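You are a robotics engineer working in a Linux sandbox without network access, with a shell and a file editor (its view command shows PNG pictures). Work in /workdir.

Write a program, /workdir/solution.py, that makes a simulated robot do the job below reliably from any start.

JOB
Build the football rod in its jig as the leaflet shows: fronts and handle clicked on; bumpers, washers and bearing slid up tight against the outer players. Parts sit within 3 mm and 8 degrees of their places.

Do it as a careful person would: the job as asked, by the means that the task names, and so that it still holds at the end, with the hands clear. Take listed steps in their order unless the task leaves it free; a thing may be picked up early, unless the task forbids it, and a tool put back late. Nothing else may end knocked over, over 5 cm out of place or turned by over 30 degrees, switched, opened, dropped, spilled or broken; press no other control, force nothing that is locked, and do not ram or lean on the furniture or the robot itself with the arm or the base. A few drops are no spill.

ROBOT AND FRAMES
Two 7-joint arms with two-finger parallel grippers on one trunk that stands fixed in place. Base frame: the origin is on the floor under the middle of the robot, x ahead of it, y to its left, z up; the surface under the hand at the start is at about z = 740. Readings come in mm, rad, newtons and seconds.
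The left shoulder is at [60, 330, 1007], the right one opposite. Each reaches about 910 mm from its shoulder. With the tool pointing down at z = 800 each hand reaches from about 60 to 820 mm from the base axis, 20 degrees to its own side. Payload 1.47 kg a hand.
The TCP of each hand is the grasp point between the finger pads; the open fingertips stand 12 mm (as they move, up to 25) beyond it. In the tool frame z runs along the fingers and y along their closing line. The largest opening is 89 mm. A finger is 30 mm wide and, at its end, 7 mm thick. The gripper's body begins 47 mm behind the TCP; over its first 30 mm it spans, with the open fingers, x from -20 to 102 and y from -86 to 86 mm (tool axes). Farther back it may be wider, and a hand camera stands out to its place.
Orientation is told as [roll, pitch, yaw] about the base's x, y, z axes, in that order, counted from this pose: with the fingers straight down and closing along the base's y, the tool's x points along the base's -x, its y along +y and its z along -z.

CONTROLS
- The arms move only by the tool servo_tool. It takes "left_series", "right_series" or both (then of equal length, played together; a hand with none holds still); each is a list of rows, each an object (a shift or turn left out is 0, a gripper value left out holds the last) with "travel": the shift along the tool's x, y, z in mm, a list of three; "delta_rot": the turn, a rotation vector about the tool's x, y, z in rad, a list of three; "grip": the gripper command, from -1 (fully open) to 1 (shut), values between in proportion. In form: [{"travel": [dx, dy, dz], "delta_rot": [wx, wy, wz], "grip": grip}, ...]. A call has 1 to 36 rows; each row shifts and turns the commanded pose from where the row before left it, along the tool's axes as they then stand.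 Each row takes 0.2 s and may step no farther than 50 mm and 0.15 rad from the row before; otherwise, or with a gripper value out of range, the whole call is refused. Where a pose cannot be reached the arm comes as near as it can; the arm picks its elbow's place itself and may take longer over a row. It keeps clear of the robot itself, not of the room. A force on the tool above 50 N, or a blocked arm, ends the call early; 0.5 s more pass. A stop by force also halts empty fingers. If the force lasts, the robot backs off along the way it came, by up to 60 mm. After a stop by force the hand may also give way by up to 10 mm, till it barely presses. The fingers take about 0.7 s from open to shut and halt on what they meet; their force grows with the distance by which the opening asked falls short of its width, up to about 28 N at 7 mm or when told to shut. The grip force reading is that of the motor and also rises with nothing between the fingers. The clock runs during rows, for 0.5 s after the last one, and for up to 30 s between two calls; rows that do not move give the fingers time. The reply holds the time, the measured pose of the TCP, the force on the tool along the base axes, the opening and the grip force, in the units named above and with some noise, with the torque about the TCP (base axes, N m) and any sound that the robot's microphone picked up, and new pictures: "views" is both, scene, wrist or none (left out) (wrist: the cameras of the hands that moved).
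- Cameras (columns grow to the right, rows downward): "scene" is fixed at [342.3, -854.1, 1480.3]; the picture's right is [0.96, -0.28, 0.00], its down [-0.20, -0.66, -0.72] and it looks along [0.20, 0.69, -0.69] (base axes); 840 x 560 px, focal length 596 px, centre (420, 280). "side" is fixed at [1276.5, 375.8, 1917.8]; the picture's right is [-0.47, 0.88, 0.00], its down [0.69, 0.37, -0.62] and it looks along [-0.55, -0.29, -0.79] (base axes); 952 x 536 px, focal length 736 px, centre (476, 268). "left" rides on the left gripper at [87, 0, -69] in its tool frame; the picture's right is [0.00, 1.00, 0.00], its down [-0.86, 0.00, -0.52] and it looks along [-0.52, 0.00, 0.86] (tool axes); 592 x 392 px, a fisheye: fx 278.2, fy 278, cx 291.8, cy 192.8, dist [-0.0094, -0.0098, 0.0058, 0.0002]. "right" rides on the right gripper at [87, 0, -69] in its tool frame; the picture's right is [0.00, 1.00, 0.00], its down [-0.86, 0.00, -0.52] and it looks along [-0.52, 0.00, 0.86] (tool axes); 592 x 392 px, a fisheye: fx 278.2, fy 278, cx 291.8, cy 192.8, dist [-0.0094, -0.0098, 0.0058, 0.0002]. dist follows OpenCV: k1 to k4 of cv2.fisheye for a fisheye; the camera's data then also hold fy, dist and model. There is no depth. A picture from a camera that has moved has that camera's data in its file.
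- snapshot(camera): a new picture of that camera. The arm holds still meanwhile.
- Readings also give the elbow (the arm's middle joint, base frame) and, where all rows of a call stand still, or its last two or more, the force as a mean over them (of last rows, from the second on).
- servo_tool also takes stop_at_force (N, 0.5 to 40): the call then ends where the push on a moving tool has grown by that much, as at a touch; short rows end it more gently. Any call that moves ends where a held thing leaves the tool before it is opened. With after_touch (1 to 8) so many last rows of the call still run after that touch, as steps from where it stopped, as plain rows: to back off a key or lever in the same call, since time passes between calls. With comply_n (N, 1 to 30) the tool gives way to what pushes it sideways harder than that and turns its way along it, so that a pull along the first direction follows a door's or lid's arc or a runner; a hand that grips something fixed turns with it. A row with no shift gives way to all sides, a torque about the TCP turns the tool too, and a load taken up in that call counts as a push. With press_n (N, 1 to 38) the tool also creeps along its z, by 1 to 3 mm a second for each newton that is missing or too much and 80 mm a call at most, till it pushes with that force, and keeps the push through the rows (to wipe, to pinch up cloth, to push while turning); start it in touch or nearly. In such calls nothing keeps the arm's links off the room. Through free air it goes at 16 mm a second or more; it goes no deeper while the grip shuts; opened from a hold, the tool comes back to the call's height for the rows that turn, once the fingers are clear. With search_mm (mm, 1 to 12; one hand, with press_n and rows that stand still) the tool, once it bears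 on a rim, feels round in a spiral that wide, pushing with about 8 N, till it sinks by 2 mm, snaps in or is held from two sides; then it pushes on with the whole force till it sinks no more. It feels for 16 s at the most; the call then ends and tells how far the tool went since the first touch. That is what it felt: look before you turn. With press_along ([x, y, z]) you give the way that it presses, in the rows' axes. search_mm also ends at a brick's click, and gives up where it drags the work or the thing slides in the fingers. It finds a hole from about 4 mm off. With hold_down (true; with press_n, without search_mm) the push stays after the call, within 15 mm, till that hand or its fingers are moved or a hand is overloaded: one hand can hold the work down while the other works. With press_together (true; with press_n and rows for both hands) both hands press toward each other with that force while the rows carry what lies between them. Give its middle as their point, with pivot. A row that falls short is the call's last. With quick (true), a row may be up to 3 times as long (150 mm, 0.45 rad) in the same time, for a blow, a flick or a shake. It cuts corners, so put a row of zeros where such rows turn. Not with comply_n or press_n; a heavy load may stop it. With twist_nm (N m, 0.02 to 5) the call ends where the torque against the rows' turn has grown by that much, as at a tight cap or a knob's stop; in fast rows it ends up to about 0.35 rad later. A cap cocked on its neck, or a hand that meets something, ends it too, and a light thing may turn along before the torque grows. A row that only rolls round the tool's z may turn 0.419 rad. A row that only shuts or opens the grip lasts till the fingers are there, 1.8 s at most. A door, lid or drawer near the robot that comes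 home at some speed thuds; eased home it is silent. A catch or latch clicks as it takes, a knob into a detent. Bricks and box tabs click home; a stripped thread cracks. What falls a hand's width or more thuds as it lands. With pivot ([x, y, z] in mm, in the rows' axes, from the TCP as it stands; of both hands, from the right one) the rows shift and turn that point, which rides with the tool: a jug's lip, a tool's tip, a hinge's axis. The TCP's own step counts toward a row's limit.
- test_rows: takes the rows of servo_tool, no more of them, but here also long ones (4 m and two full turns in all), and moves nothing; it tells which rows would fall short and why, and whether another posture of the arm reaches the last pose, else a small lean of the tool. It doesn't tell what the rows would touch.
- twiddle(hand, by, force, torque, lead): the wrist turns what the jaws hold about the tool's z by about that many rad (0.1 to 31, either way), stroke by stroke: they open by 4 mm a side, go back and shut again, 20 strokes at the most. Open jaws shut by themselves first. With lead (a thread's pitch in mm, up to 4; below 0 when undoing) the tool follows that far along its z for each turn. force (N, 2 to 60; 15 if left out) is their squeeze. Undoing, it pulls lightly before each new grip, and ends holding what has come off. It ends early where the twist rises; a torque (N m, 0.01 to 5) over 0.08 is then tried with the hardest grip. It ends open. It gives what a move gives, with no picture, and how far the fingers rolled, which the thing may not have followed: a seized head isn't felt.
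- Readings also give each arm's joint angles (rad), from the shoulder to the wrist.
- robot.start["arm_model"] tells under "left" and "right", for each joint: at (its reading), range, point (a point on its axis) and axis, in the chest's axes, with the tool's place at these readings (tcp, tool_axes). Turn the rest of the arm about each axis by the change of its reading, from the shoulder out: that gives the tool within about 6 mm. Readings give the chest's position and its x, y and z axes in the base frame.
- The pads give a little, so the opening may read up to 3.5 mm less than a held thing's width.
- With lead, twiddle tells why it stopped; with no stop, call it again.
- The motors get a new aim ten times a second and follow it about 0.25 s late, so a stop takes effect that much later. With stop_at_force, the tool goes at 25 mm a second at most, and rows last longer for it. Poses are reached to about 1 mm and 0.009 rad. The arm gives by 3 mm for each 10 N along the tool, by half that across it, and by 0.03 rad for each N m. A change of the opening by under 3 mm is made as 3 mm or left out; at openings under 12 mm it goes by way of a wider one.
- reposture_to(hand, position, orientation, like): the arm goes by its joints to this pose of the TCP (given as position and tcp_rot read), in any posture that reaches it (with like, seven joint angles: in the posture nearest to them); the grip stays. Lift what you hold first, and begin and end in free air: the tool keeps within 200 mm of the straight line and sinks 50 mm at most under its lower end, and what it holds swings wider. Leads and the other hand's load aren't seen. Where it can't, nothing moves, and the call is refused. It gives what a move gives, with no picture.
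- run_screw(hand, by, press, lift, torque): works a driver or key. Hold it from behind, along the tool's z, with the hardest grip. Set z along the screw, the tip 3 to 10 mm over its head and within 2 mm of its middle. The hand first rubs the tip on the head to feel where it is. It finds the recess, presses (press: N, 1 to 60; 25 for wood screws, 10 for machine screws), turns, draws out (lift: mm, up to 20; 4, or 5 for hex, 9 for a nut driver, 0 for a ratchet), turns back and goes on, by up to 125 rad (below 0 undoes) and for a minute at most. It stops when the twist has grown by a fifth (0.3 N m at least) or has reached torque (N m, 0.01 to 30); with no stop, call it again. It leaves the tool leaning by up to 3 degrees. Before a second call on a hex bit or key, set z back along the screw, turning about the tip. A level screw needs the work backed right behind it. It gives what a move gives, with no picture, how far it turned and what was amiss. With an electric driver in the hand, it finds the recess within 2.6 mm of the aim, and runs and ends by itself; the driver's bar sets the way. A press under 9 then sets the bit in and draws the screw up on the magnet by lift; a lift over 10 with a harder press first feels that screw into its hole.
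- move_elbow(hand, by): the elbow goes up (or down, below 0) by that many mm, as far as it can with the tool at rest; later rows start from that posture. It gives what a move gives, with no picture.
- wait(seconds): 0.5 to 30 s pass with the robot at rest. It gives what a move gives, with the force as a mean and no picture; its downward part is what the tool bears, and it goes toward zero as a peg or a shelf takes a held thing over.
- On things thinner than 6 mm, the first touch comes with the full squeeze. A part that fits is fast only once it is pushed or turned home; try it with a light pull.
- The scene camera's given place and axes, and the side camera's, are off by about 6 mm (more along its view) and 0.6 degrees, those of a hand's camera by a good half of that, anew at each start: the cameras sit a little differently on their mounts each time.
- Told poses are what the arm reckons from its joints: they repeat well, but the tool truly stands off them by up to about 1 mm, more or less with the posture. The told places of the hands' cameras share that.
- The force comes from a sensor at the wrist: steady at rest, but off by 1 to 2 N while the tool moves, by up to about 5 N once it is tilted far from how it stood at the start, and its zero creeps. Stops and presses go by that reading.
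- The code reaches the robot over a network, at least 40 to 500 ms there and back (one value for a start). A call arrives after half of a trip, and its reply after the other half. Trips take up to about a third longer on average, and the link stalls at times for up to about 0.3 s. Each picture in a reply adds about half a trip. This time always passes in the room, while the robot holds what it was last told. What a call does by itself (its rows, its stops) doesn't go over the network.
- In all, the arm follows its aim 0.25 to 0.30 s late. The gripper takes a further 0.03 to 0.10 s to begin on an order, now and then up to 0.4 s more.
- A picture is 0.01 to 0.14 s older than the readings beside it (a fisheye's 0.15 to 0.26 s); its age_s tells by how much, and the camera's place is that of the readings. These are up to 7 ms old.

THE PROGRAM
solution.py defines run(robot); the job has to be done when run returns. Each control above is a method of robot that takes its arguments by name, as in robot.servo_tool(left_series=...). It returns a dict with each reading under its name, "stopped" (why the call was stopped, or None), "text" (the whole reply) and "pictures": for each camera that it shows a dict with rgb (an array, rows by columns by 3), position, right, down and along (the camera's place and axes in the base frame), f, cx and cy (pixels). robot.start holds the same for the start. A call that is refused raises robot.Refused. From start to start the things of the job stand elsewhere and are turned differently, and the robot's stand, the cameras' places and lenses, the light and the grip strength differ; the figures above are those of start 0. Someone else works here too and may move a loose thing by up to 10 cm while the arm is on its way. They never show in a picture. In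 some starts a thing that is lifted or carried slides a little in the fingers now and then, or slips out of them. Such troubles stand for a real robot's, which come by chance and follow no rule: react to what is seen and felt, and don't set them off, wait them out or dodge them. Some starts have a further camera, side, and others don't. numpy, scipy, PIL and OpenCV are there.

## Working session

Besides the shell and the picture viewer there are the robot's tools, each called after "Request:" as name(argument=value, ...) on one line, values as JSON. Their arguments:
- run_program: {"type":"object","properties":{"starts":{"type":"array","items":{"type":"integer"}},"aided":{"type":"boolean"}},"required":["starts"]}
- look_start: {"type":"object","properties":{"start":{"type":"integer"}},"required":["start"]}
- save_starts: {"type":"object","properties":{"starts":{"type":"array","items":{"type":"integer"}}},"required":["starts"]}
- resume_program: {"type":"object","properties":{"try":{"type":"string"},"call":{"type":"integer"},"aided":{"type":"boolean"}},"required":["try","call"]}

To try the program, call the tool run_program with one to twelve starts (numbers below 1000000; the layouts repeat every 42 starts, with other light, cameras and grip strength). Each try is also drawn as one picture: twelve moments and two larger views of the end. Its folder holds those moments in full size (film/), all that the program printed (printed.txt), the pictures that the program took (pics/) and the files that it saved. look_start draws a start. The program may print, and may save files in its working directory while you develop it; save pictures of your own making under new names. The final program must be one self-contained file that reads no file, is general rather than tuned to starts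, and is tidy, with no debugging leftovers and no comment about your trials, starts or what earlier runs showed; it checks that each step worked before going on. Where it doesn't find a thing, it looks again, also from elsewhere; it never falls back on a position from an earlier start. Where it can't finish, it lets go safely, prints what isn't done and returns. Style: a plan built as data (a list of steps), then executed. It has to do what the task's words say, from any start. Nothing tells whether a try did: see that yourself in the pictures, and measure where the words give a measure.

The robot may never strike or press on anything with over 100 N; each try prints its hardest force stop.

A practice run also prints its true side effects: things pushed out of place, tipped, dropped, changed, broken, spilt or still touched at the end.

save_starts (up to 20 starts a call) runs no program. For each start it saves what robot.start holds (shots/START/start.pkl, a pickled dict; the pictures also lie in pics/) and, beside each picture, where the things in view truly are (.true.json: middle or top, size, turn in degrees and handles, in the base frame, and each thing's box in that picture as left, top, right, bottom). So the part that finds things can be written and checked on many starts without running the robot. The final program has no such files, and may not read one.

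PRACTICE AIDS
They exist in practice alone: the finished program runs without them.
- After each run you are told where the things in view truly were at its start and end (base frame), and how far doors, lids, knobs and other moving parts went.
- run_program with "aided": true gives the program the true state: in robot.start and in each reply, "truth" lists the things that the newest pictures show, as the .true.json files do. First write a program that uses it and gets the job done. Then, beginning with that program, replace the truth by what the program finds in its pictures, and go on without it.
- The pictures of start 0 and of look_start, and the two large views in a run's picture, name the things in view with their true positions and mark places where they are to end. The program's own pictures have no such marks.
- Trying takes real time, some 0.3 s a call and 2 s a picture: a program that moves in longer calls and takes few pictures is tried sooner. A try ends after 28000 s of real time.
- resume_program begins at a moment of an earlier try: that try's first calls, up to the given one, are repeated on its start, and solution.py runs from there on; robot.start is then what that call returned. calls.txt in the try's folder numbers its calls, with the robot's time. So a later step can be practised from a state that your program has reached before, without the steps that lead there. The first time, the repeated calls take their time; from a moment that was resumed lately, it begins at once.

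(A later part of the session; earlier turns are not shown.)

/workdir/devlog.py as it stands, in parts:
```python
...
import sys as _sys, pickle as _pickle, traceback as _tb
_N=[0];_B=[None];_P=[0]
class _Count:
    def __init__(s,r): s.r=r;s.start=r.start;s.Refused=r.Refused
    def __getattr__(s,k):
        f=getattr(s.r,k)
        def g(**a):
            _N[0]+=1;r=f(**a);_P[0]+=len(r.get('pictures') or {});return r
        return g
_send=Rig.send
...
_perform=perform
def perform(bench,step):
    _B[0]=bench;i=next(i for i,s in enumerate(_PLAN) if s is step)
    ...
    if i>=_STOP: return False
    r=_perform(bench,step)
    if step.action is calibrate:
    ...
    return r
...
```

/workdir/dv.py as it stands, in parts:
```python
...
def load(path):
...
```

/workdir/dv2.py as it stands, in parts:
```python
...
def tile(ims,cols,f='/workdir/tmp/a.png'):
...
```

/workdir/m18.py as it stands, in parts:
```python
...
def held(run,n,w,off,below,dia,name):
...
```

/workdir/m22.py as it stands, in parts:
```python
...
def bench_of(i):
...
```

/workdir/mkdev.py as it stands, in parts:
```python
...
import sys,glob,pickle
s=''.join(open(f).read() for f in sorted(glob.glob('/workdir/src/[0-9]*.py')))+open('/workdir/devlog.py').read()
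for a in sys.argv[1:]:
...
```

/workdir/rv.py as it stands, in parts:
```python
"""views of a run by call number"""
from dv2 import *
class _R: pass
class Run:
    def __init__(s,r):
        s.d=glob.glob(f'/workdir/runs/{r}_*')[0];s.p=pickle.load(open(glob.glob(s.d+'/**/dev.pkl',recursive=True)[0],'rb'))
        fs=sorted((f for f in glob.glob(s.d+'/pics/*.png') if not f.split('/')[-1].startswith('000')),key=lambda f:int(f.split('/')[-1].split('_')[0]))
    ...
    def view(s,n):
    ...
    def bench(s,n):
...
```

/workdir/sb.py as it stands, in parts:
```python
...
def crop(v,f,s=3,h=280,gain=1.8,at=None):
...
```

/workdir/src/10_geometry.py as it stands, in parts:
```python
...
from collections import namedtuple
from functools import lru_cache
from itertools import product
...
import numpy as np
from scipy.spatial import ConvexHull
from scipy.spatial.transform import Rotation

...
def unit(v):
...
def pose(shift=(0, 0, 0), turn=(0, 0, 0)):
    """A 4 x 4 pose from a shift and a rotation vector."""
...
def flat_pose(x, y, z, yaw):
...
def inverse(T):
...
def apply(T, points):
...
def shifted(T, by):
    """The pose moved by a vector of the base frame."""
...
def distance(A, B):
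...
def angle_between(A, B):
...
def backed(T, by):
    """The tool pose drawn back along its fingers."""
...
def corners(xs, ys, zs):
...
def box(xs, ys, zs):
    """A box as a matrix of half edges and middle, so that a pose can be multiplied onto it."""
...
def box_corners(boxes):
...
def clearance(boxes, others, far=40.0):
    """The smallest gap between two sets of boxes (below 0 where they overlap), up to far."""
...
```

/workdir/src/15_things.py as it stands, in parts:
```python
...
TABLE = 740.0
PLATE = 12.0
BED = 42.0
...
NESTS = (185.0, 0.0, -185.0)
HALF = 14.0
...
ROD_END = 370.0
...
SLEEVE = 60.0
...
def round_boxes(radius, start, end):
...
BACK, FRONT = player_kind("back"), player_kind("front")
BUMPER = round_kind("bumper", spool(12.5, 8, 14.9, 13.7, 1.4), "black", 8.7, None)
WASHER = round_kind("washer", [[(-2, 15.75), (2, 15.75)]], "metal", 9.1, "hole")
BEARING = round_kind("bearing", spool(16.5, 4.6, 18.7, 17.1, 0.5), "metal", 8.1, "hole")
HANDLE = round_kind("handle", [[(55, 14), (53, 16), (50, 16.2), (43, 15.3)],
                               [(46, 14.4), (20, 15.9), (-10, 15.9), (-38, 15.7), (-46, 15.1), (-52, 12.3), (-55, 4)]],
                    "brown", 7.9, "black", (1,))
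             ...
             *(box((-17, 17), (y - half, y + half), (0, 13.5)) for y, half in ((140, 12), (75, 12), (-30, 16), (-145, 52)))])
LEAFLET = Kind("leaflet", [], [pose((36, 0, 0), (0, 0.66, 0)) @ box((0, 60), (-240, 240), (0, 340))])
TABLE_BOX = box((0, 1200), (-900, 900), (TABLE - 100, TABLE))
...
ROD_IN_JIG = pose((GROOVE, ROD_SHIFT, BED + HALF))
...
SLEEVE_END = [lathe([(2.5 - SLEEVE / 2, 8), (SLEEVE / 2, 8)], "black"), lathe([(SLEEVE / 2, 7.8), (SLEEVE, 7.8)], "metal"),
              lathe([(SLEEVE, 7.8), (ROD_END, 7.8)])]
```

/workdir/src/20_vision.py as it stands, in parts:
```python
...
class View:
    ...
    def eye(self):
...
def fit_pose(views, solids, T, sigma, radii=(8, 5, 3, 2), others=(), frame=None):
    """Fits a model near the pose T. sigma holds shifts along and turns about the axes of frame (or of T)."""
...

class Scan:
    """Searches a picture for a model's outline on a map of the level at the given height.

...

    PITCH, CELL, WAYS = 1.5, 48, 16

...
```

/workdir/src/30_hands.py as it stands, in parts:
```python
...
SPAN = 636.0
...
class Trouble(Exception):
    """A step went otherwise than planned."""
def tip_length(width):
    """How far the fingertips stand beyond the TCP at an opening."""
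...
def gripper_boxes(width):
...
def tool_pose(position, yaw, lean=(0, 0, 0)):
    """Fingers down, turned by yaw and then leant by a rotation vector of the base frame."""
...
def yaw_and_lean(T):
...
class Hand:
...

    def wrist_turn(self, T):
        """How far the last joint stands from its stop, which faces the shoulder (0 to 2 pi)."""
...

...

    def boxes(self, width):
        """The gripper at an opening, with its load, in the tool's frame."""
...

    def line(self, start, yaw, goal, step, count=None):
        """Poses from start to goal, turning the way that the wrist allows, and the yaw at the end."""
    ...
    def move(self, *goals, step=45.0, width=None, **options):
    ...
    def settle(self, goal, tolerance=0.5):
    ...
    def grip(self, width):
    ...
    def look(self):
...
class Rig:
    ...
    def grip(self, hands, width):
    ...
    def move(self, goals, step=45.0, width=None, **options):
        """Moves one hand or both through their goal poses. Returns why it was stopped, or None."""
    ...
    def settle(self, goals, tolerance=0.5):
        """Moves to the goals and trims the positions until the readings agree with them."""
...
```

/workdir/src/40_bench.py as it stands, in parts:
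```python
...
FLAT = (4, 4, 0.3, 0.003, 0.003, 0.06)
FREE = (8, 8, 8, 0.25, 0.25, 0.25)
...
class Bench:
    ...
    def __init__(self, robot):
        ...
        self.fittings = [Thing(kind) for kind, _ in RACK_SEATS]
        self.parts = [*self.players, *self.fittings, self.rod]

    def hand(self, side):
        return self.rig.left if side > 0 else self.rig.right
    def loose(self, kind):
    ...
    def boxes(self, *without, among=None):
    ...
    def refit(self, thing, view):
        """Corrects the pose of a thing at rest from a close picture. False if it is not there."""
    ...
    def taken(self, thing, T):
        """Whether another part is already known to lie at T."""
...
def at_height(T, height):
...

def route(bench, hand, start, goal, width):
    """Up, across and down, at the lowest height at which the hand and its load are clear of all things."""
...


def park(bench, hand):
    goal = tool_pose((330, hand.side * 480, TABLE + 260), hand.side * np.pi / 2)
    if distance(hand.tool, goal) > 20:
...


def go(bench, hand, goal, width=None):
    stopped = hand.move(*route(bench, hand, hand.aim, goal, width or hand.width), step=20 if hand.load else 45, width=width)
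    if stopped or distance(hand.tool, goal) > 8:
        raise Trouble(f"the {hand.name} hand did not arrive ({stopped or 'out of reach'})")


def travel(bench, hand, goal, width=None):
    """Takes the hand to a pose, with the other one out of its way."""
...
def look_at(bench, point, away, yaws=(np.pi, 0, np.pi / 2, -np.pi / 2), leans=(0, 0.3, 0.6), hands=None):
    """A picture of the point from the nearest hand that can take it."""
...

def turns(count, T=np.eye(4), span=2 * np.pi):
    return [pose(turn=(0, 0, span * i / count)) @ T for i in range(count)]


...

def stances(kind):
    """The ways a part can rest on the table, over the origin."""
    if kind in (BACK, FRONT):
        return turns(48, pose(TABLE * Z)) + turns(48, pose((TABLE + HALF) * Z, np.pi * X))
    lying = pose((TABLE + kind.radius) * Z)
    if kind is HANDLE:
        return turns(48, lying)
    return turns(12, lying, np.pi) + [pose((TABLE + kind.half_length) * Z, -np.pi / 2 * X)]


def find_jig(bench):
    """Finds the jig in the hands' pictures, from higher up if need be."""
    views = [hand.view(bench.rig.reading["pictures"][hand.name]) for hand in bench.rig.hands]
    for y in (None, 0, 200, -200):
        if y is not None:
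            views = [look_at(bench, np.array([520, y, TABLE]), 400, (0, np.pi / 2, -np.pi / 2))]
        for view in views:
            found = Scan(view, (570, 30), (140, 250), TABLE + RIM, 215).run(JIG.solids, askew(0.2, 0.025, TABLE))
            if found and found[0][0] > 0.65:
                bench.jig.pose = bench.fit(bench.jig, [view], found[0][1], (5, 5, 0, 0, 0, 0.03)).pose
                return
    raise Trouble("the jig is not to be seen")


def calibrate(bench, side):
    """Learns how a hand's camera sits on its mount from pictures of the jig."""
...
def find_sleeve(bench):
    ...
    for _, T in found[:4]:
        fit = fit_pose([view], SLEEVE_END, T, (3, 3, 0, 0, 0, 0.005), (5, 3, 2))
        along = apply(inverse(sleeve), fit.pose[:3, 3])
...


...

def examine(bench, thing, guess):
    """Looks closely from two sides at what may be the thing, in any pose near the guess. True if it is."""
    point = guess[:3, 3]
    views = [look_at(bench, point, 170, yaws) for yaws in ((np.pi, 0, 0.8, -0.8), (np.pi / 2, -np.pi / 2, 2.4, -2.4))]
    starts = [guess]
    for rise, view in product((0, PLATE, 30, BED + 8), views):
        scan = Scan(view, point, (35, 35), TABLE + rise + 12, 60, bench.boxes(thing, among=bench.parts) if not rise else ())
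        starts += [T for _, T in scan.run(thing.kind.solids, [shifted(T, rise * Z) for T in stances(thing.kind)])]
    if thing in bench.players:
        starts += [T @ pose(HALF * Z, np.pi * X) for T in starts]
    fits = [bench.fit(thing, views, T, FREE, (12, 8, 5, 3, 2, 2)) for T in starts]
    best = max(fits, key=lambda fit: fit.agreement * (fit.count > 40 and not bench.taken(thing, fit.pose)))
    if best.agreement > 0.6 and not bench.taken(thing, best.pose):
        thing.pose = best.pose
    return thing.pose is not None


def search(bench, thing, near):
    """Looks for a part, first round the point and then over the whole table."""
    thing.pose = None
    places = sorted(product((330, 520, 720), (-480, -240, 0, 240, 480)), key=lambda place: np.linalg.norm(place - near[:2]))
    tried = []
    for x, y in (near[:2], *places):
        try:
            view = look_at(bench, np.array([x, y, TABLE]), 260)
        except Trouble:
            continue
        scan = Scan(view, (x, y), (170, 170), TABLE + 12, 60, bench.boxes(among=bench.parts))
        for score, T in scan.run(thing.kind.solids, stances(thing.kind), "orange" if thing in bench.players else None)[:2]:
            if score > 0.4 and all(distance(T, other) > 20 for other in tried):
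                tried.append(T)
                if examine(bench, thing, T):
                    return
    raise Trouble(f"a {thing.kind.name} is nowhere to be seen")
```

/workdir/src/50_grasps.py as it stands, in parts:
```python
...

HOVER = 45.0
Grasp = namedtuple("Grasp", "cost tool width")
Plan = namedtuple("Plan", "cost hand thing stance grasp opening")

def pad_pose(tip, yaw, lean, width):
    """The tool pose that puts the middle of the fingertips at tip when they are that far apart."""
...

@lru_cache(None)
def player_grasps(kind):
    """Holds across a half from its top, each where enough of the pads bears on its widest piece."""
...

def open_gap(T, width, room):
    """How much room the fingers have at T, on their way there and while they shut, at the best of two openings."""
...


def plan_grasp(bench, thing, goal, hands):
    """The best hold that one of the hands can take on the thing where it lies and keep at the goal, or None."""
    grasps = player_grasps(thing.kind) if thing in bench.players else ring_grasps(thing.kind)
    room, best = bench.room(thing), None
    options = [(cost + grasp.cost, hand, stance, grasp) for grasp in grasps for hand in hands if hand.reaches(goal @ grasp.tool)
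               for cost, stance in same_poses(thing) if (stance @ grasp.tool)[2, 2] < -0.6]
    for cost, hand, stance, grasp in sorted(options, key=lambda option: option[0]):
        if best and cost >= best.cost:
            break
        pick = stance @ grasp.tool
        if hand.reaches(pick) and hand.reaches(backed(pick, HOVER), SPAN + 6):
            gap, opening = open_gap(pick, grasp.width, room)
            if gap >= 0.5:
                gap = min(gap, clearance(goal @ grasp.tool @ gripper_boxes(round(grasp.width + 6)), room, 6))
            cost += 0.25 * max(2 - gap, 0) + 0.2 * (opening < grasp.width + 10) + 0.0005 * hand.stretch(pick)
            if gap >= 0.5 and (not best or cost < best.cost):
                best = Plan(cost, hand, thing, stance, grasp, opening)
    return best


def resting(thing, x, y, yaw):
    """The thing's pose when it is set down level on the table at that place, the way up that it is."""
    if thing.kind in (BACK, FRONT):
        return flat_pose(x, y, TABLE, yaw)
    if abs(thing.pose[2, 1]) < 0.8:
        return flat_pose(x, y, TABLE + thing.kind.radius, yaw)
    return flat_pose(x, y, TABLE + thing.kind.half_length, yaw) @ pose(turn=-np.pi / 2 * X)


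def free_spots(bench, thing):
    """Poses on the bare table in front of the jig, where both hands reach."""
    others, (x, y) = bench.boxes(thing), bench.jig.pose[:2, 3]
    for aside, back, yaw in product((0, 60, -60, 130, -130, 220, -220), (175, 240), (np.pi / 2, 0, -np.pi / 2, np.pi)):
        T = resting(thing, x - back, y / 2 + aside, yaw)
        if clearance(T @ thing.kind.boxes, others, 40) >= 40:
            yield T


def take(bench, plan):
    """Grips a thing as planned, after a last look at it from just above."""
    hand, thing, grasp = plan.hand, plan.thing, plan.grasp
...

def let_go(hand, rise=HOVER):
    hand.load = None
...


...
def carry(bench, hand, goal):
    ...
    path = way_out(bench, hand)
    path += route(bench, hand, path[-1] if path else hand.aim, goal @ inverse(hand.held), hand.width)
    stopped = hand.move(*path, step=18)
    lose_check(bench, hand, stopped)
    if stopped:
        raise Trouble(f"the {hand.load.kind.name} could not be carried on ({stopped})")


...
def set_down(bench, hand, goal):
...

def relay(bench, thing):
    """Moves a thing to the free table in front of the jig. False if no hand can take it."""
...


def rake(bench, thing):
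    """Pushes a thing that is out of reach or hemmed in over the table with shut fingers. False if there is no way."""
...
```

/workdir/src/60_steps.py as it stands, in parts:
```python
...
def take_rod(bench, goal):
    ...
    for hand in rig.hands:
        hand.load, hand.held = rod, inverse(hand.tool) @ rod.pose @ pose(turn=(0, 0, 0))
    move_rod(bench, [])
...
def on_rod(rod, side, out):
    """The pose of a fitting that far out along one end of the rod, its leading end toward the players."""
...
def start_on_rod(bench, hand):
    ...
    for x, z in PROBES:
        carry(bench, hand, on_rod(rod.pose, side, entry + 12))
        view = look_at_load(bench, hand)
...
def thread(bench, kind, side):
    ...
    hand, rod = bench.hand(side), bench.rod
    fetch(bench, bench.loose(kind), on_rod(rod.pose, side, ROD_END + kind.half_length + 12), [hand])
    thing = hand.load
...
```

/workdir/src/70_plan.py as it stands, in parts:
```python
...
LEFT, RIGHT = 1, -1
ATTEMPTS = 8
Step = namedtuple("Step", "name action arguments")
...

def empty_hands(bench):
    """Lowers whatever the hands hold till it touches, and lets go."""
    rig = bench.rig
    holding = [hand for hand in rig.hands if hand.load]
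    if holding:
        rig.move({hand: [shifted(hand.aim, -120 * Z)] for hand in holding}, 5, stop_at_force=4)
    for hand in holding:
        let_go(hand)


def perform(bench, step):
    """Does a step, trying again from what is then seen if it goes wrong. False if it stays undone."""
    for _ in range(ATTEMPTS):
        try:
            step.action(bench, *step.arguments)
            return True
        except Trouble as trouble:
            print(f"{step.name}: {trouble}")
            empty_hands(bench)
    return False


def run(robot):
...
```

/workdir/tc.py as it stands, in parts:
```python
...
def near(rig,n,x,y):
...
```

```bash
cd /workdir; sed -i 's/^from dv2 import \*$/from dv2 import *\nfrom sb import crop/' rv.py; cat > m24.py <<'E'
from rv import *
np.set_printoptions(suppress=True,precision=2)
ims=[]
for run,n in (('015_start5',39),('015_start4',22),('015_start3',22),('013',22)):
    r=Run(run.replace('_start','_start')[:3]) if len(run)==3 else None
    if r is None:
        r=Run.__new__(Run);import glob as G;og=glob.glob;glob.glob=lambda p,**k:og(p.replace('X_*',run),**k);r.__init__('X');glob.glob=og
    b=r.bench(n);v=r.view(n);sleeve=b.rod.pose@pose((0,SLEEVE/2-ROD_END,0))
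    found = Scan(v, sleeve[:3, 3], (30, 140), sleeve[2, 3], SLEEVE).run(SLEEVE_END, [shifted(sleeve, sleeve[:3, 3] * (-1, -1, 0))])
    f=fit_pose([v], SLEEVE_END, found[0][1], (3, 3, 0, 0, 0, 0.005), (5, 3, 2));print(found[0][0],f.agreement,f.count,f.x,apply(inverse(sleeve), f.pose[:3, 3]))
    ims.append(crop(v,f,3,(150,230),1.2))
tile(ims,4)
E
python m24.py
python - <<'E'
s=open('/workdir/rv.py').read()
s=s.replace("s.d=glob.glob(f'/workdir/runs/{r}_*')[0]","s.d=glob.glob(f'/workdir/runs/{r}_*' if '.' not in r else '/workdir/runs/'+r.replace('.','_start'))[0]")
open('/workdir/rv.py','w').write(s)
E
```

```text
0.6983539 0.45977011494252873 87 [ 1.83  0.81 -0.    0.   -0.    0.  ] [ 6.33  2.32 -0.  ]
0.7948637 0.8777777777777778 90 [-0.47 -0.13 -0.    0.   -0.   -0.  ] [-0.47 -0.13 -0.  ]
0.7369159 0.7954545454545454 88 [-1.31 -0.06 -0.    0.    0.   -0.  ] [-1.34  2.94 -0.  ]
0.754894 0.989010989010989 91 [-0.62 -0.83 -0.    0.   -0.   -0.  ] [ 2.35  0.72 -0.  ]
```

View /workdir/tmp/a.png

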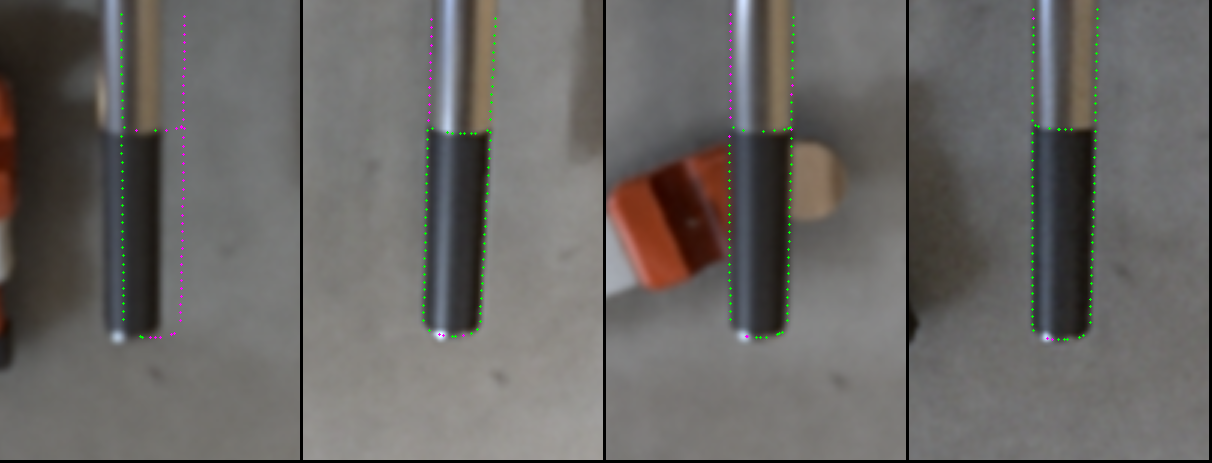

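```bash
cd /workdir; python - <<'E'
def sub(p,pairs):
    s=open(p).read()
    for a,b in pairs:
        if isinstance(a,tuple):
            i=s.index(a[0]);j=s.index(a[1],i) if a[1] else len(s);s=s[:i]+b+s[j:]
        else:
            assert s.count(a)==1,(p,a,s.count(a));s=s.replace(a,b)
    open(p,'w').write(s)
import inspect
open('ed.py','w').write('''def sub(p,*pairs):
    import glob
    p=glob.glob(f'/workdir/src/{p}_*')[0] if p.isdigit() else p
    s=open(p).read()
    for a,b in zip(pairs[::2],pairs[1::2]):
        if isinstance(a,tuple):
            assert s.count(a[0])==1,(p,a,s.count(a[0]))
            i=s.index(a[0]);j=s.index(a[1],i+1) if a[1] else len(s);s=s[:i]+b+s[j:]
        else:
            assert s.count(a)==1,(p,a,s.count(a));s=s.replace(a,b)
    open(p,'w').write(s)
''')
E
python - <<'E'
from ed import sub
sub('10','from scipy.spatial import ConvexHull\n','from scipy.sparse import csr_matrix\nfrom scipy.sparse.csgraph import dijkstra\nfrom scipy.spatial import ConvexHull\n')
sub('15','[pose((36, 0, 0), (0, 0.66, 0)) @ box((0, 60), (-240, 240), (0, 340))])',
 '[pose((36, 0, 0), (0, 0.66, 0)) @ box((0, 40), (-240, 240), (z, z + 34)) for z in range(0, 340, 34)])')
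sub('20',('class Scan:','class Scan:'[:0]+'    """Searches a'),'''def best_fit(views, solids, starts, *arguments):
    """The best of the fits from several poses."""
    return max((fit_pose(views, solids, T, *arguments) for T in starts), key=lambda fit: fit.agreement)


class Scan:
''')
sub('30',('    def wrist_turn(self, T):','    def boxes(self, width):'),'''    def posture(self, position, axis, yaw):
        """How far the wrist is from the shoulder (the arm spans 648 mm) and the last joint from its stop (0 to 2 pi)."""
        out = position - 247 * axis - self.shoulder
        along = out @ axis
        aside = np.sqrt(np.maximum(np.sum(out ** 2, -1) - along ** 2, 0))
        return np.hypot(along, aside - 76), self.side * (yaw - np.arctan2(out[..., 1], out[..., 0]))

    def wound_yaw(self, T):
        """The yaw of a tool pose, counted the way round that the last joint allows."""
        yaw = yaw_and_lean(T)[0]
        return yaw - self.side * 2 * np.pi * np.floor((self.posture(T[:3, 3], T[:3, 2], yaw)[1] + 0.3) / (2 * np.pi))

    def stretch(self, T):
        return self.posture(T[:3, 3], T[:3, 2], 0)[0]

    def reaches(self, T, span=SPAN):
        stretch, turn = self.posture(T[:3, 3], T[:3, 2], self.wound_yaw(T))
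        return 130 < stretch < span and 0.12 < turn < 2 * np.pi - 0.45

    def drawn_in(self, T):
        """The tool pose, moved level toward the shoulder if it is out of reach."""
        return shifted(T, 1.2 * max(self.stretch(T) - SPAN - 4, 0) * unit((self.shoulder - T[:3, 3]) * (1, 1, 0)))

''')
sub('40',('def route(bench, hand, start','def park('),'''def high_route(bench, hand, goal, width):
    """Up, across and down, at the lowest height at which the empty hand is clear of all things."""
    start, body, room = hand.aim, hand.boxes(width), bench.room()
    for height in np.arange(min(TABLE + 125, goal[2, 3] + distance(start, goal)), TABLE + 400, 6):
        up, over = (hand.drawn_in(at_height(T, height)) for T in (start, goal))
        if all(clearance(T @ body, room, 15) >= 15 for T in [up, *hand.line(up, hand.yaw, over, 12)[0]]):
            return [T for T, beside in ((up, start), (over, goal)) if distance(T, beside) > 0.5] + [goal]
    raise Trouble("there is no free way for the hand")


CELL = 5.0
GRID = np.moveaxis(np.mgrid[150:1000:CELL, -720:680:CELL], 0, -1)


def paint(image, points, value):
    cv2.fillConvexPoly(image, cv2.convexHull(np.round(points[:, 1::-1]).astype(np.int32)), value)


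def height_map(boxes):
    """The top of what stands in or close by each cell of the grid; a half may lie anywhere."""
    tops = np.full(GRID.shape[:2], TABLE + HALF, np.float32)
    for points in sorted((box_corners([B]) for B in boxes), key=lambda points: points[:, 2].max()):
        paint(tops, (points[:, :2] - GRID[0, 0]) / CELL, max(points[:, 2].max(), TABLE + HALF))
    return cv2.dilate(tops, np.ones((3, 3)))


def carrying_map(hand, tops, poses, yaws):
    """For each cell, how high the TCP must be to take these orientations, and the cost: how far the load could fall."""
    heights = []
    for B in hand.boxes(hand.width):
        outlines, shape = [box_corners([B]) @ T[:3, :3].T for T in poses], np.zeros((141, 141), np.uint8)
        for points in outlines:
            paint(shape, points / CELL + 70, 1)
        heights.append(cv2.dilate(tops, shape) - np.min(outlines, axis=(0, 1))[2] + 5)
    heights = np.max(heights, axis=0)
    costs = 1 + (heights - heights.min()) / 6 + 3 * ((GRID[..., 0] < 290) | (np.abs(GRID[..., 1]) > 540))
    for T, yaw in zip(poses, yaws):
        stretch, turn = hand.posture(np.dstack([GRID, heights]), T[:3, 2], yaw)
        costs += 30 * (np.maximum(stretch - SPAN - 4, 0) + (np.abs(turn - 3) > 3))
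    return heights.ravel(), costs.ravel()


def cheapest_ways(costs, T):
    """The cost of getting from the cell under T to every cell, and the cell that each is entered from."""
    cells = np.arange(costs.size).reshape(GRID.shape[:2])
    links = [(cells[:-1], cells[1:], 1), (cells[:, :-1], cells[:, 1:], 1),
             (cells[:-1, :-1], cells[1:, 1:], 1.41), (cells[:-1, 1:], cells[1:, :-1], 1.41)]
    graph = sum(csr_matrix((length * (costs[a] + costs[b]).ravel() / 2, (a.ravel(), b.ravel())), (costs.size,) * 2) for a, b, length in links)
    return dijkstra(graph, False, np.linalg.norm(GRID - T[:2, 3], axis=-1).argmin(), True)


def low_route(bench, hand, start, goal):
    """The way for a loaded hand: low over the table, round things rather than over them, turning where there is room."""
    tops = height_map(bench.boxes(hand.load))
    turning, end_yaw = hand.line(start, hand.yaw, goal, np.inf)
    turning = [start, *turning]
    yaws = np.linspace(hand.yaw, end_yaw, len(turning))
    first, swing, last = (carrying_map(hand, tops, turning[part], yaws[part]) for part in (np.s_[:1], np.s_[:], np.s_[-1:]))
    (coming, back), (going, on) = cheapest_ways(first[1], start), cheapest_ways(last[1], goal)
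    spot = np.argmin(1.001 * coming + going + len(turning) * swing[1])

    def stand(T, cell, height):
        return shifted(T, (*GRID.reshape(-1, 2)[cell], height) - T[:3, 3])

    def leg(T, heights, links):
        cells = [spot]
        while links[cells[-1]] >= 0:
            cells.append(links[cells[-1]])
        poses = [stand(T, cells[i], heights[cells[max(i - 3, 0):i + 4]].max()) for i in range(0, len(cells) - 2, 3)]
        return poses + [at_height(T, heights[cells[-5:]].max())]

    swung = [stand(T, spot, swing[0][spot]) for T in turning] if len(turning) > 2 else []
    path = [start]
    for T in [*leg(start, first[0], back)[::-1], *swung, *leg(goal, last[0], on)]:
        if distance(T, path[-1]) > 3 or angle_between(T, path[-1]) > 0.02:
            path.append(T)
    return path[1:] + [goal]


''',
 ('    stopped = hand.move(*route(','    if stopped or distance'),'    stopped = hand.move(*high_route(bench, hand, goal, width or hand.width), width=width)\n',
 '''        fit = fit_pose([view], SLEEVE_END, T, (3, 3, 0, 0, 0, 0.005), (5, 3, 2))''',
 '''        fit = best_fit([view], SLEEVE_END, [T @ pose(x * X) for x in (-5, 0, 5)], (3, 3, 0, 0, 0, 0.005), (5, 3, 2))''',
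 ('def stances(kind):','def find_jig('),'''def stances(kind):
    """The ways a part can rest on the table over the origin, in groups that differ only by a turn."""
    if kind in (BACK, FRONT):
        ways = [(48, (0, 0, 0)), (48, np.pi * X)]
    elif kind is HANDLE:
        ways = [(48, (0, 0, 0))]
    else:
        ways = [(24, (0, 0, 0)), (1, -np.pi / 2 * X)] + [(12, -0.9 * X)] * (kind is WASHER)
    return [turns(count, grounded(kind, pose(turn=turn))) for count, turn in ways]


def grounded(kind, T, level=TABLE):
    """The pose raised or lowered so that the part touches that level."""
    return shifted(T, (level - min(apply(T, solid.points)[:, 2].min() for solid in kind.solids if solid.colour)) * Z)


def levelled(kind, T):
    """The pose with the part's axis, or its face, turned level or upright, whichever is nearer."""
    axis = T[:3, 2] if kind in (BACK, FRONT) else T[:3, 1]
    goal = np.sign(axis[2]) * Z if abs(axis[2]) > 0.7 else unit(axis * (1, 1, 0))
    middle = box_corners(T @ kind.boxes).mean(0)
    return pose(middle, unit(np.cross(axis, goal)) * np.arccos(min(axis @ goal, 1))) @ pose(-middle) @ T


''',
 'def turns(count, T=np.eye(4), span=2 * np.pi):\n    return [pose(turn=(0, 0, span * i / count)) @ T for i in range(count)]',
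 'def turns(count, T):\n    return [pose(turn=(0, 0, 2 * np.pi * i / count)) @ T for i in range(count)]',
 ('def examine(bench, thing, guess):',None),'''def examine(bench, thing, guess):
    """Looks closely from two sides at what may be the thing, in any pose near the guess. True if it is."""
    kind, point = thing.kind, guess[:3, 3]
    try:
        views = [look_at(bench, point, 170, yaws) for yaws in ((np.pi, 0, 0.8, -0.8), (np.pi / 2, -np.pi / 2, 2.4, -2.4))]
    except Trouble:
        return False
    starts, room = [guess], bench.room(thing)
    near_jig = clearance(guess @ kind.boxes, bench.boxes(among=[bench.jig]), 70) < 70
    for rise, view in product((0, PLATE, 30, BED + 8) if near_jig else (0,), views):
        scan = Scan(view, point, (35, 35), TABLE + rise + 12, 60, bench.boxes(thing, among=bench.parts) if not rise else ())
        starts += [T for group in stances(kind) for _, T in scan.run(kind.solids, [shifted(T, rise * Z) for T in group])]
    if kind is HANDLE:
        starts += [T @ pose(turn=np.pi * Z) for T in starts]
    fits = [bench.fit(thing, views, T, FREE, (12, 8, 5, 3, 2, 2)) for T in starts]
    fits = [fit for fit in fits if fit.count > 40 and abs(clearance(fit.pose @ kind.boxes, room, 7)) < 7 and not bench.taken(thing, fit.pose)]
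    best = max(fits, key=lambda fit: fit.agreement, default=None)
    if best is None or best.agreement < 0.55:
        return False
    thing.pose, flat = best.pose, levelled(kind, best.pose)
    for level in (TABLE, TABLE + PLATE):
        T = grounded(kind, flat, level)
        if distance(T, flat) < 4 and angle_between(T, best.pose) < 0.2:
            fit = bench.fit(thing, views, T, FLAT, (4, 3, 2), pose(T[:3, 3]))
            if fit.agreement > best.agreement - 0.06:
                thing.pose = fit.pose
    return True


def search(bench, thing, near):
    """Looks for a part, first round the point and then over the whole table."""
    thing.pose = None
    places = sorted(product((330, 520, 720), (-480, -240, 0, 240, 480)), key=lambda place: np.linalg.norm(place - near[:2]))
    tried = []
    for (x, y), yaws in [(near[:2], (np.pi, 0.8, -0.8)), *((place, (0, np.pi / 2, -np.pi / 2, np.pi)) for place in (near[:2], *places))]:
        try:
            view = look_at(bench, np.array([x, y, TABLE]), 260, yaws)
        except Trouble:
            continue
        scan = Scan(view, (x, y), (170, 170), TABLE + 12, 60, bench.boxes(among=bench.parts))
        colour = "orange" if thing in bench.players else None
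        for score, T in scan.run(thing.kind.solids, sum(stances(thing.kind), []), colour)[:2]:
            if score > 0.4 and all(distance(T, other) > 20 for other in tried):
                tried.append(T)
                if examine(bench, thing, T):
                    return
    raise Trouble(f"a {thing.kind.name} is nowhere to be seen")


def look_round(bench, point):
    """Sees whether the loose parts near a point still lie where they were, and looks for those that do not."""
    for thing in [*bench.players, *bench.fittings]:
        if thing.loose and thing.pose is not None and np.linalg.norm(thing.pose[:3, 3] - point) < 170:
            if not bench.refit(thing, look_at(bench, thing.pose[:3, 3], 180)):
                search(bench, thing, thing.pose[:3, 3])
''',
 '''        self.parts = [*self.players, *self.fittings, self.rod]
''','''        self.parts = [*self.players, *self.fittings, self.rod]
        self.tried = []
''')
sub('50',('@lru_cache(None)\ndef player_grasps','def open_gap('),'''def top_grasps(kind):
    """Holds across a half from its top, each where enough of the pads bears on its widest piece."""
    flanks = [(34.0, corners(np.r_[-7:6, 22:31], [0], np.arange(3, 12.0))), (26.0, corners(range(-27, -10), [0], range(4, 11))),
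              (23.6, corners(range(45, 52), [0], range(2, 6) if kind is FRONT else range(9, 13))),
              (22.0, corners(range(-58, -48), [0], range(3, 12)))]
    for at, yaw, lean, high in product(range(-64, 56, 2), (np.pi, 0), (0, -0.25, 0.25, -0.5, 0.5, -1.1, 1.1), (2, 5)):
        tip = (at, 0, high + 15 * abs(np.sin(lean)))
        for width, flank in flanks:
            x, _, z = apply(inverse(tool_pose(tip, yaw, lean * Y)), flank).T
            if np.any((np.abs(x) < 18) & (z < 2)):
                touch = flank[(np.abs(x) < 14.5) & (z < 0)]
                if len(touch) >= 25:
                    cost = 0.02 * abs(touch[:, 0].mean() - 2) + 15 / len(touch) + 2 * abs(lean) + 0.4 * (yaw == 0) + 0.2 * (high - 2)
                    yield Grasp(cost, pad_pose(tip, yaw, lean * Y, width), width)
                break


@lru_cache(None)
def player_grasps(kind):
    """Upside down, a half has the shape of the other kind."""
    return [*top_grasps(kind), *(grasp._replace(tool=UPSIDE_DOWN @ grasp.tool) for grasp in top_grasps(FRONT if kind is BACK else BACK))]


@lru_cache(None)
def ring_grasps(kind):
    """Holds across a round part with the camera toward its leading end (+y), the wrist leaning back from that end."""
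    width, grasps = 2.0 * kind.radius, []
    best_deep = {BUMPER: 7, WASHER: 5, BEARING: 8, HANDLE: 9}[kind]
    best_ahead = {BUMPER: 6, WASHER: 3, BEARING: 0, HANDLE: 0}[kind]
    aheads = (0, -12, 12, -26, 26) if kind is HANDLE else (best_ahead, -6, -9, -12, 10)
    holds = list(product((0, -0.2, 0.2, 0.35, 0.5, 0.7, 0.9, 1.1, 1.3), (best_deep, 4, 2.5), aheads))
    if kind is WASHER:
        holds.append((1.3, 0.3, 11))
    for lean, deep, ahead in holds:
        tool = tool_pose((0, 0, 0), -np.pi / 2, lean * X) @ pose((-ahead, 0, deep - tip_length(width)))
        grasps.append(Grasp(abs(lean) + 0.15 * (best_deep - deep) + 0.04 * abs(ahead - best_ahead), tool, width))
    return grasps


def same_poses(thing):
    """The poses that a part can be said to have once it is gripped, each with the cost of a hold from its top."""
    if thing.kind in (BACK, FRONT):
        flat = levelled(thing.kind, thing.pose)
        return [(0, thing.pose)] + [(0.5, flat)] * int(0.08 < angle_between(flat, thing.pose) < 0.5)
    options = []
    for end in (1,) if thing.kind is HANDLE else (1, -1):
        axis = end * thing.pose[:3, 1]
        level = abs(axis[2]) < 0.8
        T = thing.pose.copy()
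        T[:3, 0] = unit(np.cross(axis, Z if level else X))
        T[:3, 1], T[:3, 2] = axis, np.cross(T[:3, 0], axis)
        rolls = (0, -0.15, 0.15, -0.3, 0.3, -0.5, 0.5) if level else np.arange(24) * np.pi / 12
        options += [(1.5 * abs(roll) * level, T @ pose(turn=roll * Y)) for roll in rolls]
    return options


''',
 'HOVER = 45.0\n','HOVER = 45.0\nUPSIDE_DOWN = pose(HALF * Z, np.pi * X)\n',
 ('def plan_grasp(','def let_go('),'''def plan_grasp(bench, thing, goal, hands):
    """The best hold that one of the hands can take on the thing where it lies and keep at the goal, or None.

    Holds like those tried before count as worse."""
    grasps = player_grasps(thing.kind) if thing in bench.players else ring_grasps(thing.kind)
    room, poses, best = bench.room(thing), same_poses(thing), None
    options = [(cost + grasp.cost, hand, stance, grasp) for grasp in grasps if goal[2, :3] @ grasp.tool[:3, 2] < -0.2
               for cost, stance in poses if stance[2, :3] @ grasp.tool[:3, 2] < -0.4 for hand in hands]
    for cost, hand, stance, grasp in sorted(options, key=lambda option: option[0]):
        if best and cost >= best.cost:
            break
        pick = stance @ grasp.tool
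        if hand.reaches(pick) and hand.reaches(backed(pick, HOVER), SPAN + 6) and hand.reaches(goal @ grasp.tool):
            gap, opening = open_gap(pick, grasp.width, room)
            if gap >= 0.5:
                gap = min(gap, clearance(goal @ grasp.tool @ gripper_boxes(round(grasp.width + 6)), room, 6))
            cost += 0.25 * max(2 - gap, 0) + 0.2 * (opening < grasp.width + 10) + 0.0005 * hand.stretch(pick)
            cost += 0.4 * sum(other is hand and distance(T, pick) < 8 and angle_between(T, pick) < 0.15 for other, T in bench.tried)
            if gap >= 0.5 and (not best or cost < best.cost):
                best = Plan(cost, hand, thing, stance, grasp, opening)
    return best


def free_spots(bench, thing, attitudes):
    """Poses in the given attitudes on the bare table in front of the jig, where both hands reach."""
    others, (x, y) = bench.boxes(thing), bench.jig.pose[:2, 3]
    places = [(x - back, y / 2 + aside, TABLE) for aside, back in product((0, 60, -60, 130, -130, 220, -220), (180, 240))]
    free = [place for place in places if clearance(pose(place) @ round_boxes(10, -60, 60)[:1], others, 80) > 50]
    return [grounded(thing.kind, flat_pose(*place, yaw) @ T) for place in free[:2] for T in attitudes
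            for yaw in (np.pi / 2, -np.pi / 2, 0, np.pi)]


def take(bench, plan):
    """Grips a thing as planned, after a last look at it from just above."""
    hand, thing, grasp, before = plan.hand, plan.thing, plan.grasp, plan.thing.pose
    bench.tried.append((hand, plan.stance @ grasp.tool))
    travel(bench, hand, backed(plan.stance @ grasp.tool, HOVER), plan.opening)
    if not bench.refit(thing, hand.look()):
        search(bench, thing, before[:3, 3])
    if distance(before, thing.pose) > 5 or angle_between(before, thing.pose) > 0.12:
        raise Trouble(f"the {thing.kind.name} is not where it was")
    stance = thing.pose @ inverse(before) @ plan.stance
    pick, thin = stance @ grasp.tool, np.ptp(box_corners(stance @ thing.kind.boxes)[:, 2]) < 6
    hand.settle(backed(pick, 24), 0.7)
    hand.move(backed(hand.aim, -24 - 5 * thin), step=8, stop_at_force=3 if thin else 5)
    if (pick[:3, 3] - hand.tool[:3, 3]) @ pick[:3, 2] > 2:
        hand.move(backed(hand.aim, HOVER))
        look_round(bench, pick[:3, 3])
        raise Trouble(f"the fingers met something beside the {thing.kind.name}")
    width = hand.grip(grasp.width - 3 if thing.kind is BUMPER else 0)
    if not grasp.width - 5 < width < grasp.width + 2.5:
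        let_go(hand)
        search(bench, thing, pick[:3, 3])
        raise Trouble(f"the fingers shut on {width:.0f} mm, not on the {thing.kind.name}")
    hand.load, hand.held = thing, inverse(hand.tool) @ stance
    hand.held[1, 3] = 0


''',
 'path += route(bench, hand, path[-1] if path else hand.aim, goal @ inverse(hand.held), hand.width)',
 'path += low_route(bench, hand, path[-1] if path else hand.aim, goal @ inverse(hand.held))',
 '''    if stopped:
        raise Trouble(f"the {hand.load.kind.name} could not be carried on ({stopped})")''',
 '''    if stopped or distance(hand.tool, path[-1]) > 8:
        raise Trouble(f"the {hand.load.kind.name} could not be carried on ({stopped or 'out of reach'})")''',
 ('def relay(bench','def rake('),'''def resting_attitudes(thing):
    """How a part may be set down: level the right way up, else on end so that it tips that way, else level as it is."""
    if thing.kind in (BACK, FRONT):
        return [np.eye(4)] if thing.pose[2, 2] > 0 else [pose(turn=slope * Y) for slope in (-1.05, -1.2, 1.05)] + [UPSIDE_DOWN]
    return [np.eye(4)] if abs(thing.pose[2, 1]) < 0.8 else [pose(turn=-np.pi / 2 * X)]


def relay(bench, thing):
    """Moves a thing to the free table in front of the jig. False if no hand can take it."""
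    for spot in free_spots(bench, thing, resting_attitudes(thing)):
        plan = plan_grasp(bench, thing, spot, bench.rig.hands)
        if plan and (distance(spot, thing.pose) > 20 or angle_between(spot, thing.pose) > 0.3):
            take(bench, plan)
            set_down(bench, plan.hand, spot)
            search(bench, thing, spot[:3, 3])
            return True
    return False


''')
sub('60','on_rod(rod.pose, side, entry + 12)','on_rod(rod.pose, side, entry + 22)','ROD_END + kind.half_length + 12)','ROD_END + kind.half_length + 22)',
 ' @ rod.pose @ pose(turn=(0, 0, 0))',' @ rod.pose')
sub('70',('def empty_hands(','def perform('),'''def empty_hands(bench):
    """Sets what a hand holds down on the free table, or else lowers it where it is till it touches, and lets go."""
    rig = bench.rig
    holding = [hand for hand in rig.hands if hand.load]
    if len(holding) == 1:
        hand = holding[0]
        for spot in free_spots(bench, hand.load, resting_attitudes(hand.load)):
            T = spot @ inverse(hand.held)
            if hand.reaches(T) and clearance(T @ gripper_boxes(round(hand.width + 9)), bench.room(hand.load), 1) > -1:
                with suppress(Trouble):
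                    set_down(bench, hand, spot)
                break
    holding = [hand for hand in rig.hands if hand.load]
    if holding:
        rig.move({hand: [shifted(hand.aim, -120 * Z)] for hand in holding}, 5, stop_at_force=4)
        rig.grip(holding, max(hand.width for hand in holding) + 12)
        rig.move({hand: [backed(hand.aim, HOVER)] for hand in holding}, 20)
    for hand in holding:
        hand.load = None


''','        park(bench, hand)\n','        with suppress(Trouble):\n            park(bench, hand)\n','ATTEMPTS = 8','ATTEMPTS = 10')
sub('10','from functools','from contextlib import suppress\nfrom functools')
sub('devlog.py','_N=[0];_B=[None];_P=[0]\n','''_N=[0];_B=[None];_P=[0]
_print=print;_LOG=[]
def print(*a):
    s=' '.join(str(x) for x in a)
    with open('dev.log','a') as f: f.write(s+'\\n')
    if not s.startswith((' ','STEP')): _print(f'#{_N[0]}',s[:900 if s.startswith('Trace') else 110])
''')
E
cat > m25.py <<'E'
from m22 import *
np.set_printoptions(suppress=True,precision=1)
ims=[]
for i,kind,n in ((3,BACK,1),(1,BACK,0),(4,FRONT,2),(9,WASHER,-1),(4,BUMPER,1),(4,HANDLE,-1)):
    b=bench_of(i);G=b.jig.pose@ROD_IN_JIG
    if kind is not BACK: b.rod.pose=G
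    goal=b.jig.pose@pose((0,NESTS[n],BED+17+14*(kind is FRONT))) if kind in(BACK,FRONT) else on_rod(G,n,370+kind.half_length+22)
    p=min((p for p in (plan_grasp(b,th,goal,b.rig.hands if kind in(BACK,FRONT) else [b.hand(n)]) for th in b.loose(kind)) if p),key=lambda p:p.cost)
    h=p.hand;h.load,h.held=p.thing,inverse(p.grasp.tool);h.aim=p.stance@p.grasp.tool;h.yaw=h.wound_yaw(h.aim);b.rig.reading[h.name+'_width']=p.grasp.width
    t=time.time();path=low_route(b,h,h.aim,goal@p.grasp.tool);print(len(path),f'{time.time()-t:.1f}s',[int(T[2,3]-740) for T in path], min(clearance(T@h.boxes(h.width),b.room(h.load)) for T in path))
    im=np.dstack([np.clip((height_map(b.boxes(h.load))-750)*3,0,255).astype(np.uint8)]*3);im=cv2.resize(im,None,fx=2,fy=2,interpolation=0)
    for T in path:
        q=[(apply(T@h.held,e)[:2]-GRID[0,0])/2.5 for e in((-60,0,0),(60,0,0))] if kind in(BACK,FRONT) else [(T[:2,3]-GRID[0,0])/2.5]*2
        cv2.line(im,*[tuple(int(v) for v in a[::-1]) for a in q],(255,int(np.clip(255-(T[2,3]-785)*5,0,255)),0),1 if kind in(BACK,FRONT) else 3)
    ims.append(im[:300][::-1,::-1])
tile(ims,2)
E
python m25.py
```

```text
34 0.1s [45, 45, 45, 45, 45, 45, 45, 45, 45, 45, 45, 45, 45, 45, 45, 45, 45, 45, 45, 45, 45, 45, 45, 45, 45, 45, 45, 45, 71, 82, 82, 82, 85, 85] 5.0
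44 0.1s [45, 45, 45, 45, 45, 45, 45, 45, 45, 45, 45, 45, 45, 45, 45, 45, 45, 45, 45, 45, 45, 45, 45, 45, 45, 45, 45, 45, 45, 45, 45, 45, 45, 45, 45, 45, 45, 45, 82, 82, 82, 82, 85, 85] 5.000012216456646
36 0.1s [45, 45, 45, 45, 45, 45, 45, 45, 45, 45, 45, 45, 45, 45, 45, 45, 45, 45, 45, 45, 45, 45, 45, 45, 45, 45, 45, 45, 45, 45, 95, 95, 95, 95, 99, 99] 4.999981809191599
41 0.1s [63, 63, 71, 71, 71, 59, 59, 59, 59, 76, 76, 76, 76, 76, 76, 76, 76, 65, 59, 59, 59, 59, 59, 59, 59, 59, 59, 59, 59, 59, 59, 59, 59, 59, 59, 59, 59, 59, 97, 97, 80] 5.000000000000046
18 0.1s [51, 51, 77, 77, 77, 77, 77, 55, 51, 51, 51, 51, 51, 51, 51, 51, 73, 73] 4.999999999868361
28 0.1s [50, 50, 50, 50, 50, 50, 50, 50, 50, 50, 50, 50, 50, 50, 50, 50, 50, 50, 50, 50, 50, 50, 50, 50, 50, 50, 71, 71] 5.000000000167947
```

View /workdir/tmp/a.png

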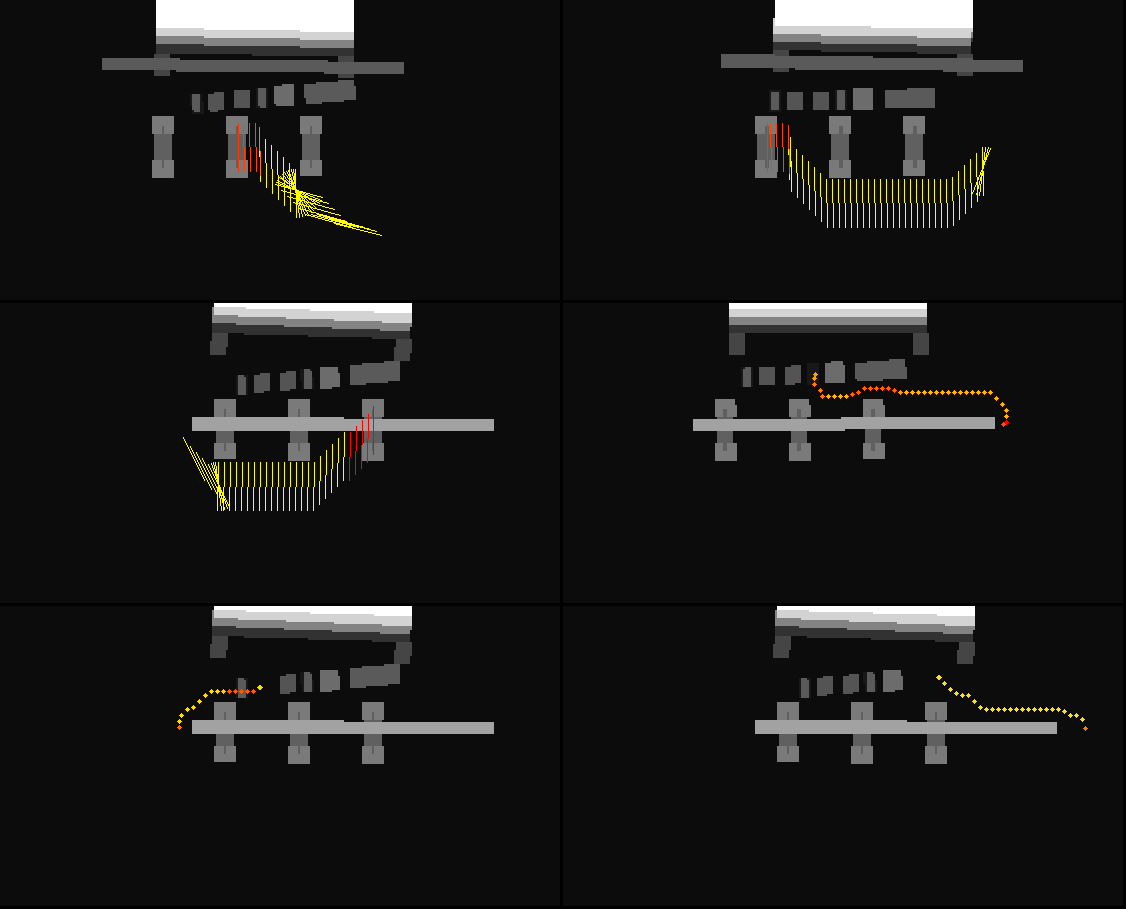

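```bash
cd /workdir; python - <<'E'
from ed import sub
sub('40','return cv2.dilate(tops, np.ones((3, 3)))','return cv2.dilate(tops, np.ones((5, 5)))',
'costs = 1 + (heights - heights.min()) / 6 + 3','costs = 1 + (cv2.blur(heights, (7, 7)) - heights.min()) / 6 + 3')
E
python m25.py | cut -c1-20 >/dev/null; cat > lg.sh <<'E'
#!/bin/bash
# lg.sh run[.start] fromRegex toRegex [q]: part of the log; q leaves the moves out
d=$(ls -d /workdir/runs/${1/./_start}* | head -1)
f=$(find $d -name dev.log)
if [ "$4" = q ]; then sed -n "/$2/,/$3/p" $f | grep -v -e "^    #[^[]*\[[^[]*\[[^[]*\[[^[]*$" -e "^  look #" -e "in drift" | cut -c1-${W:-200}; else sed -n "/$2/,/$3/p" $f | sed -e 's/lean=\[ *-\?0\.0\?1\? *-\?0\.0\?1\? *\] //' | cut -c1-${W:-200}; fi
E
python mkdev.py
```

```text
(no output)
```

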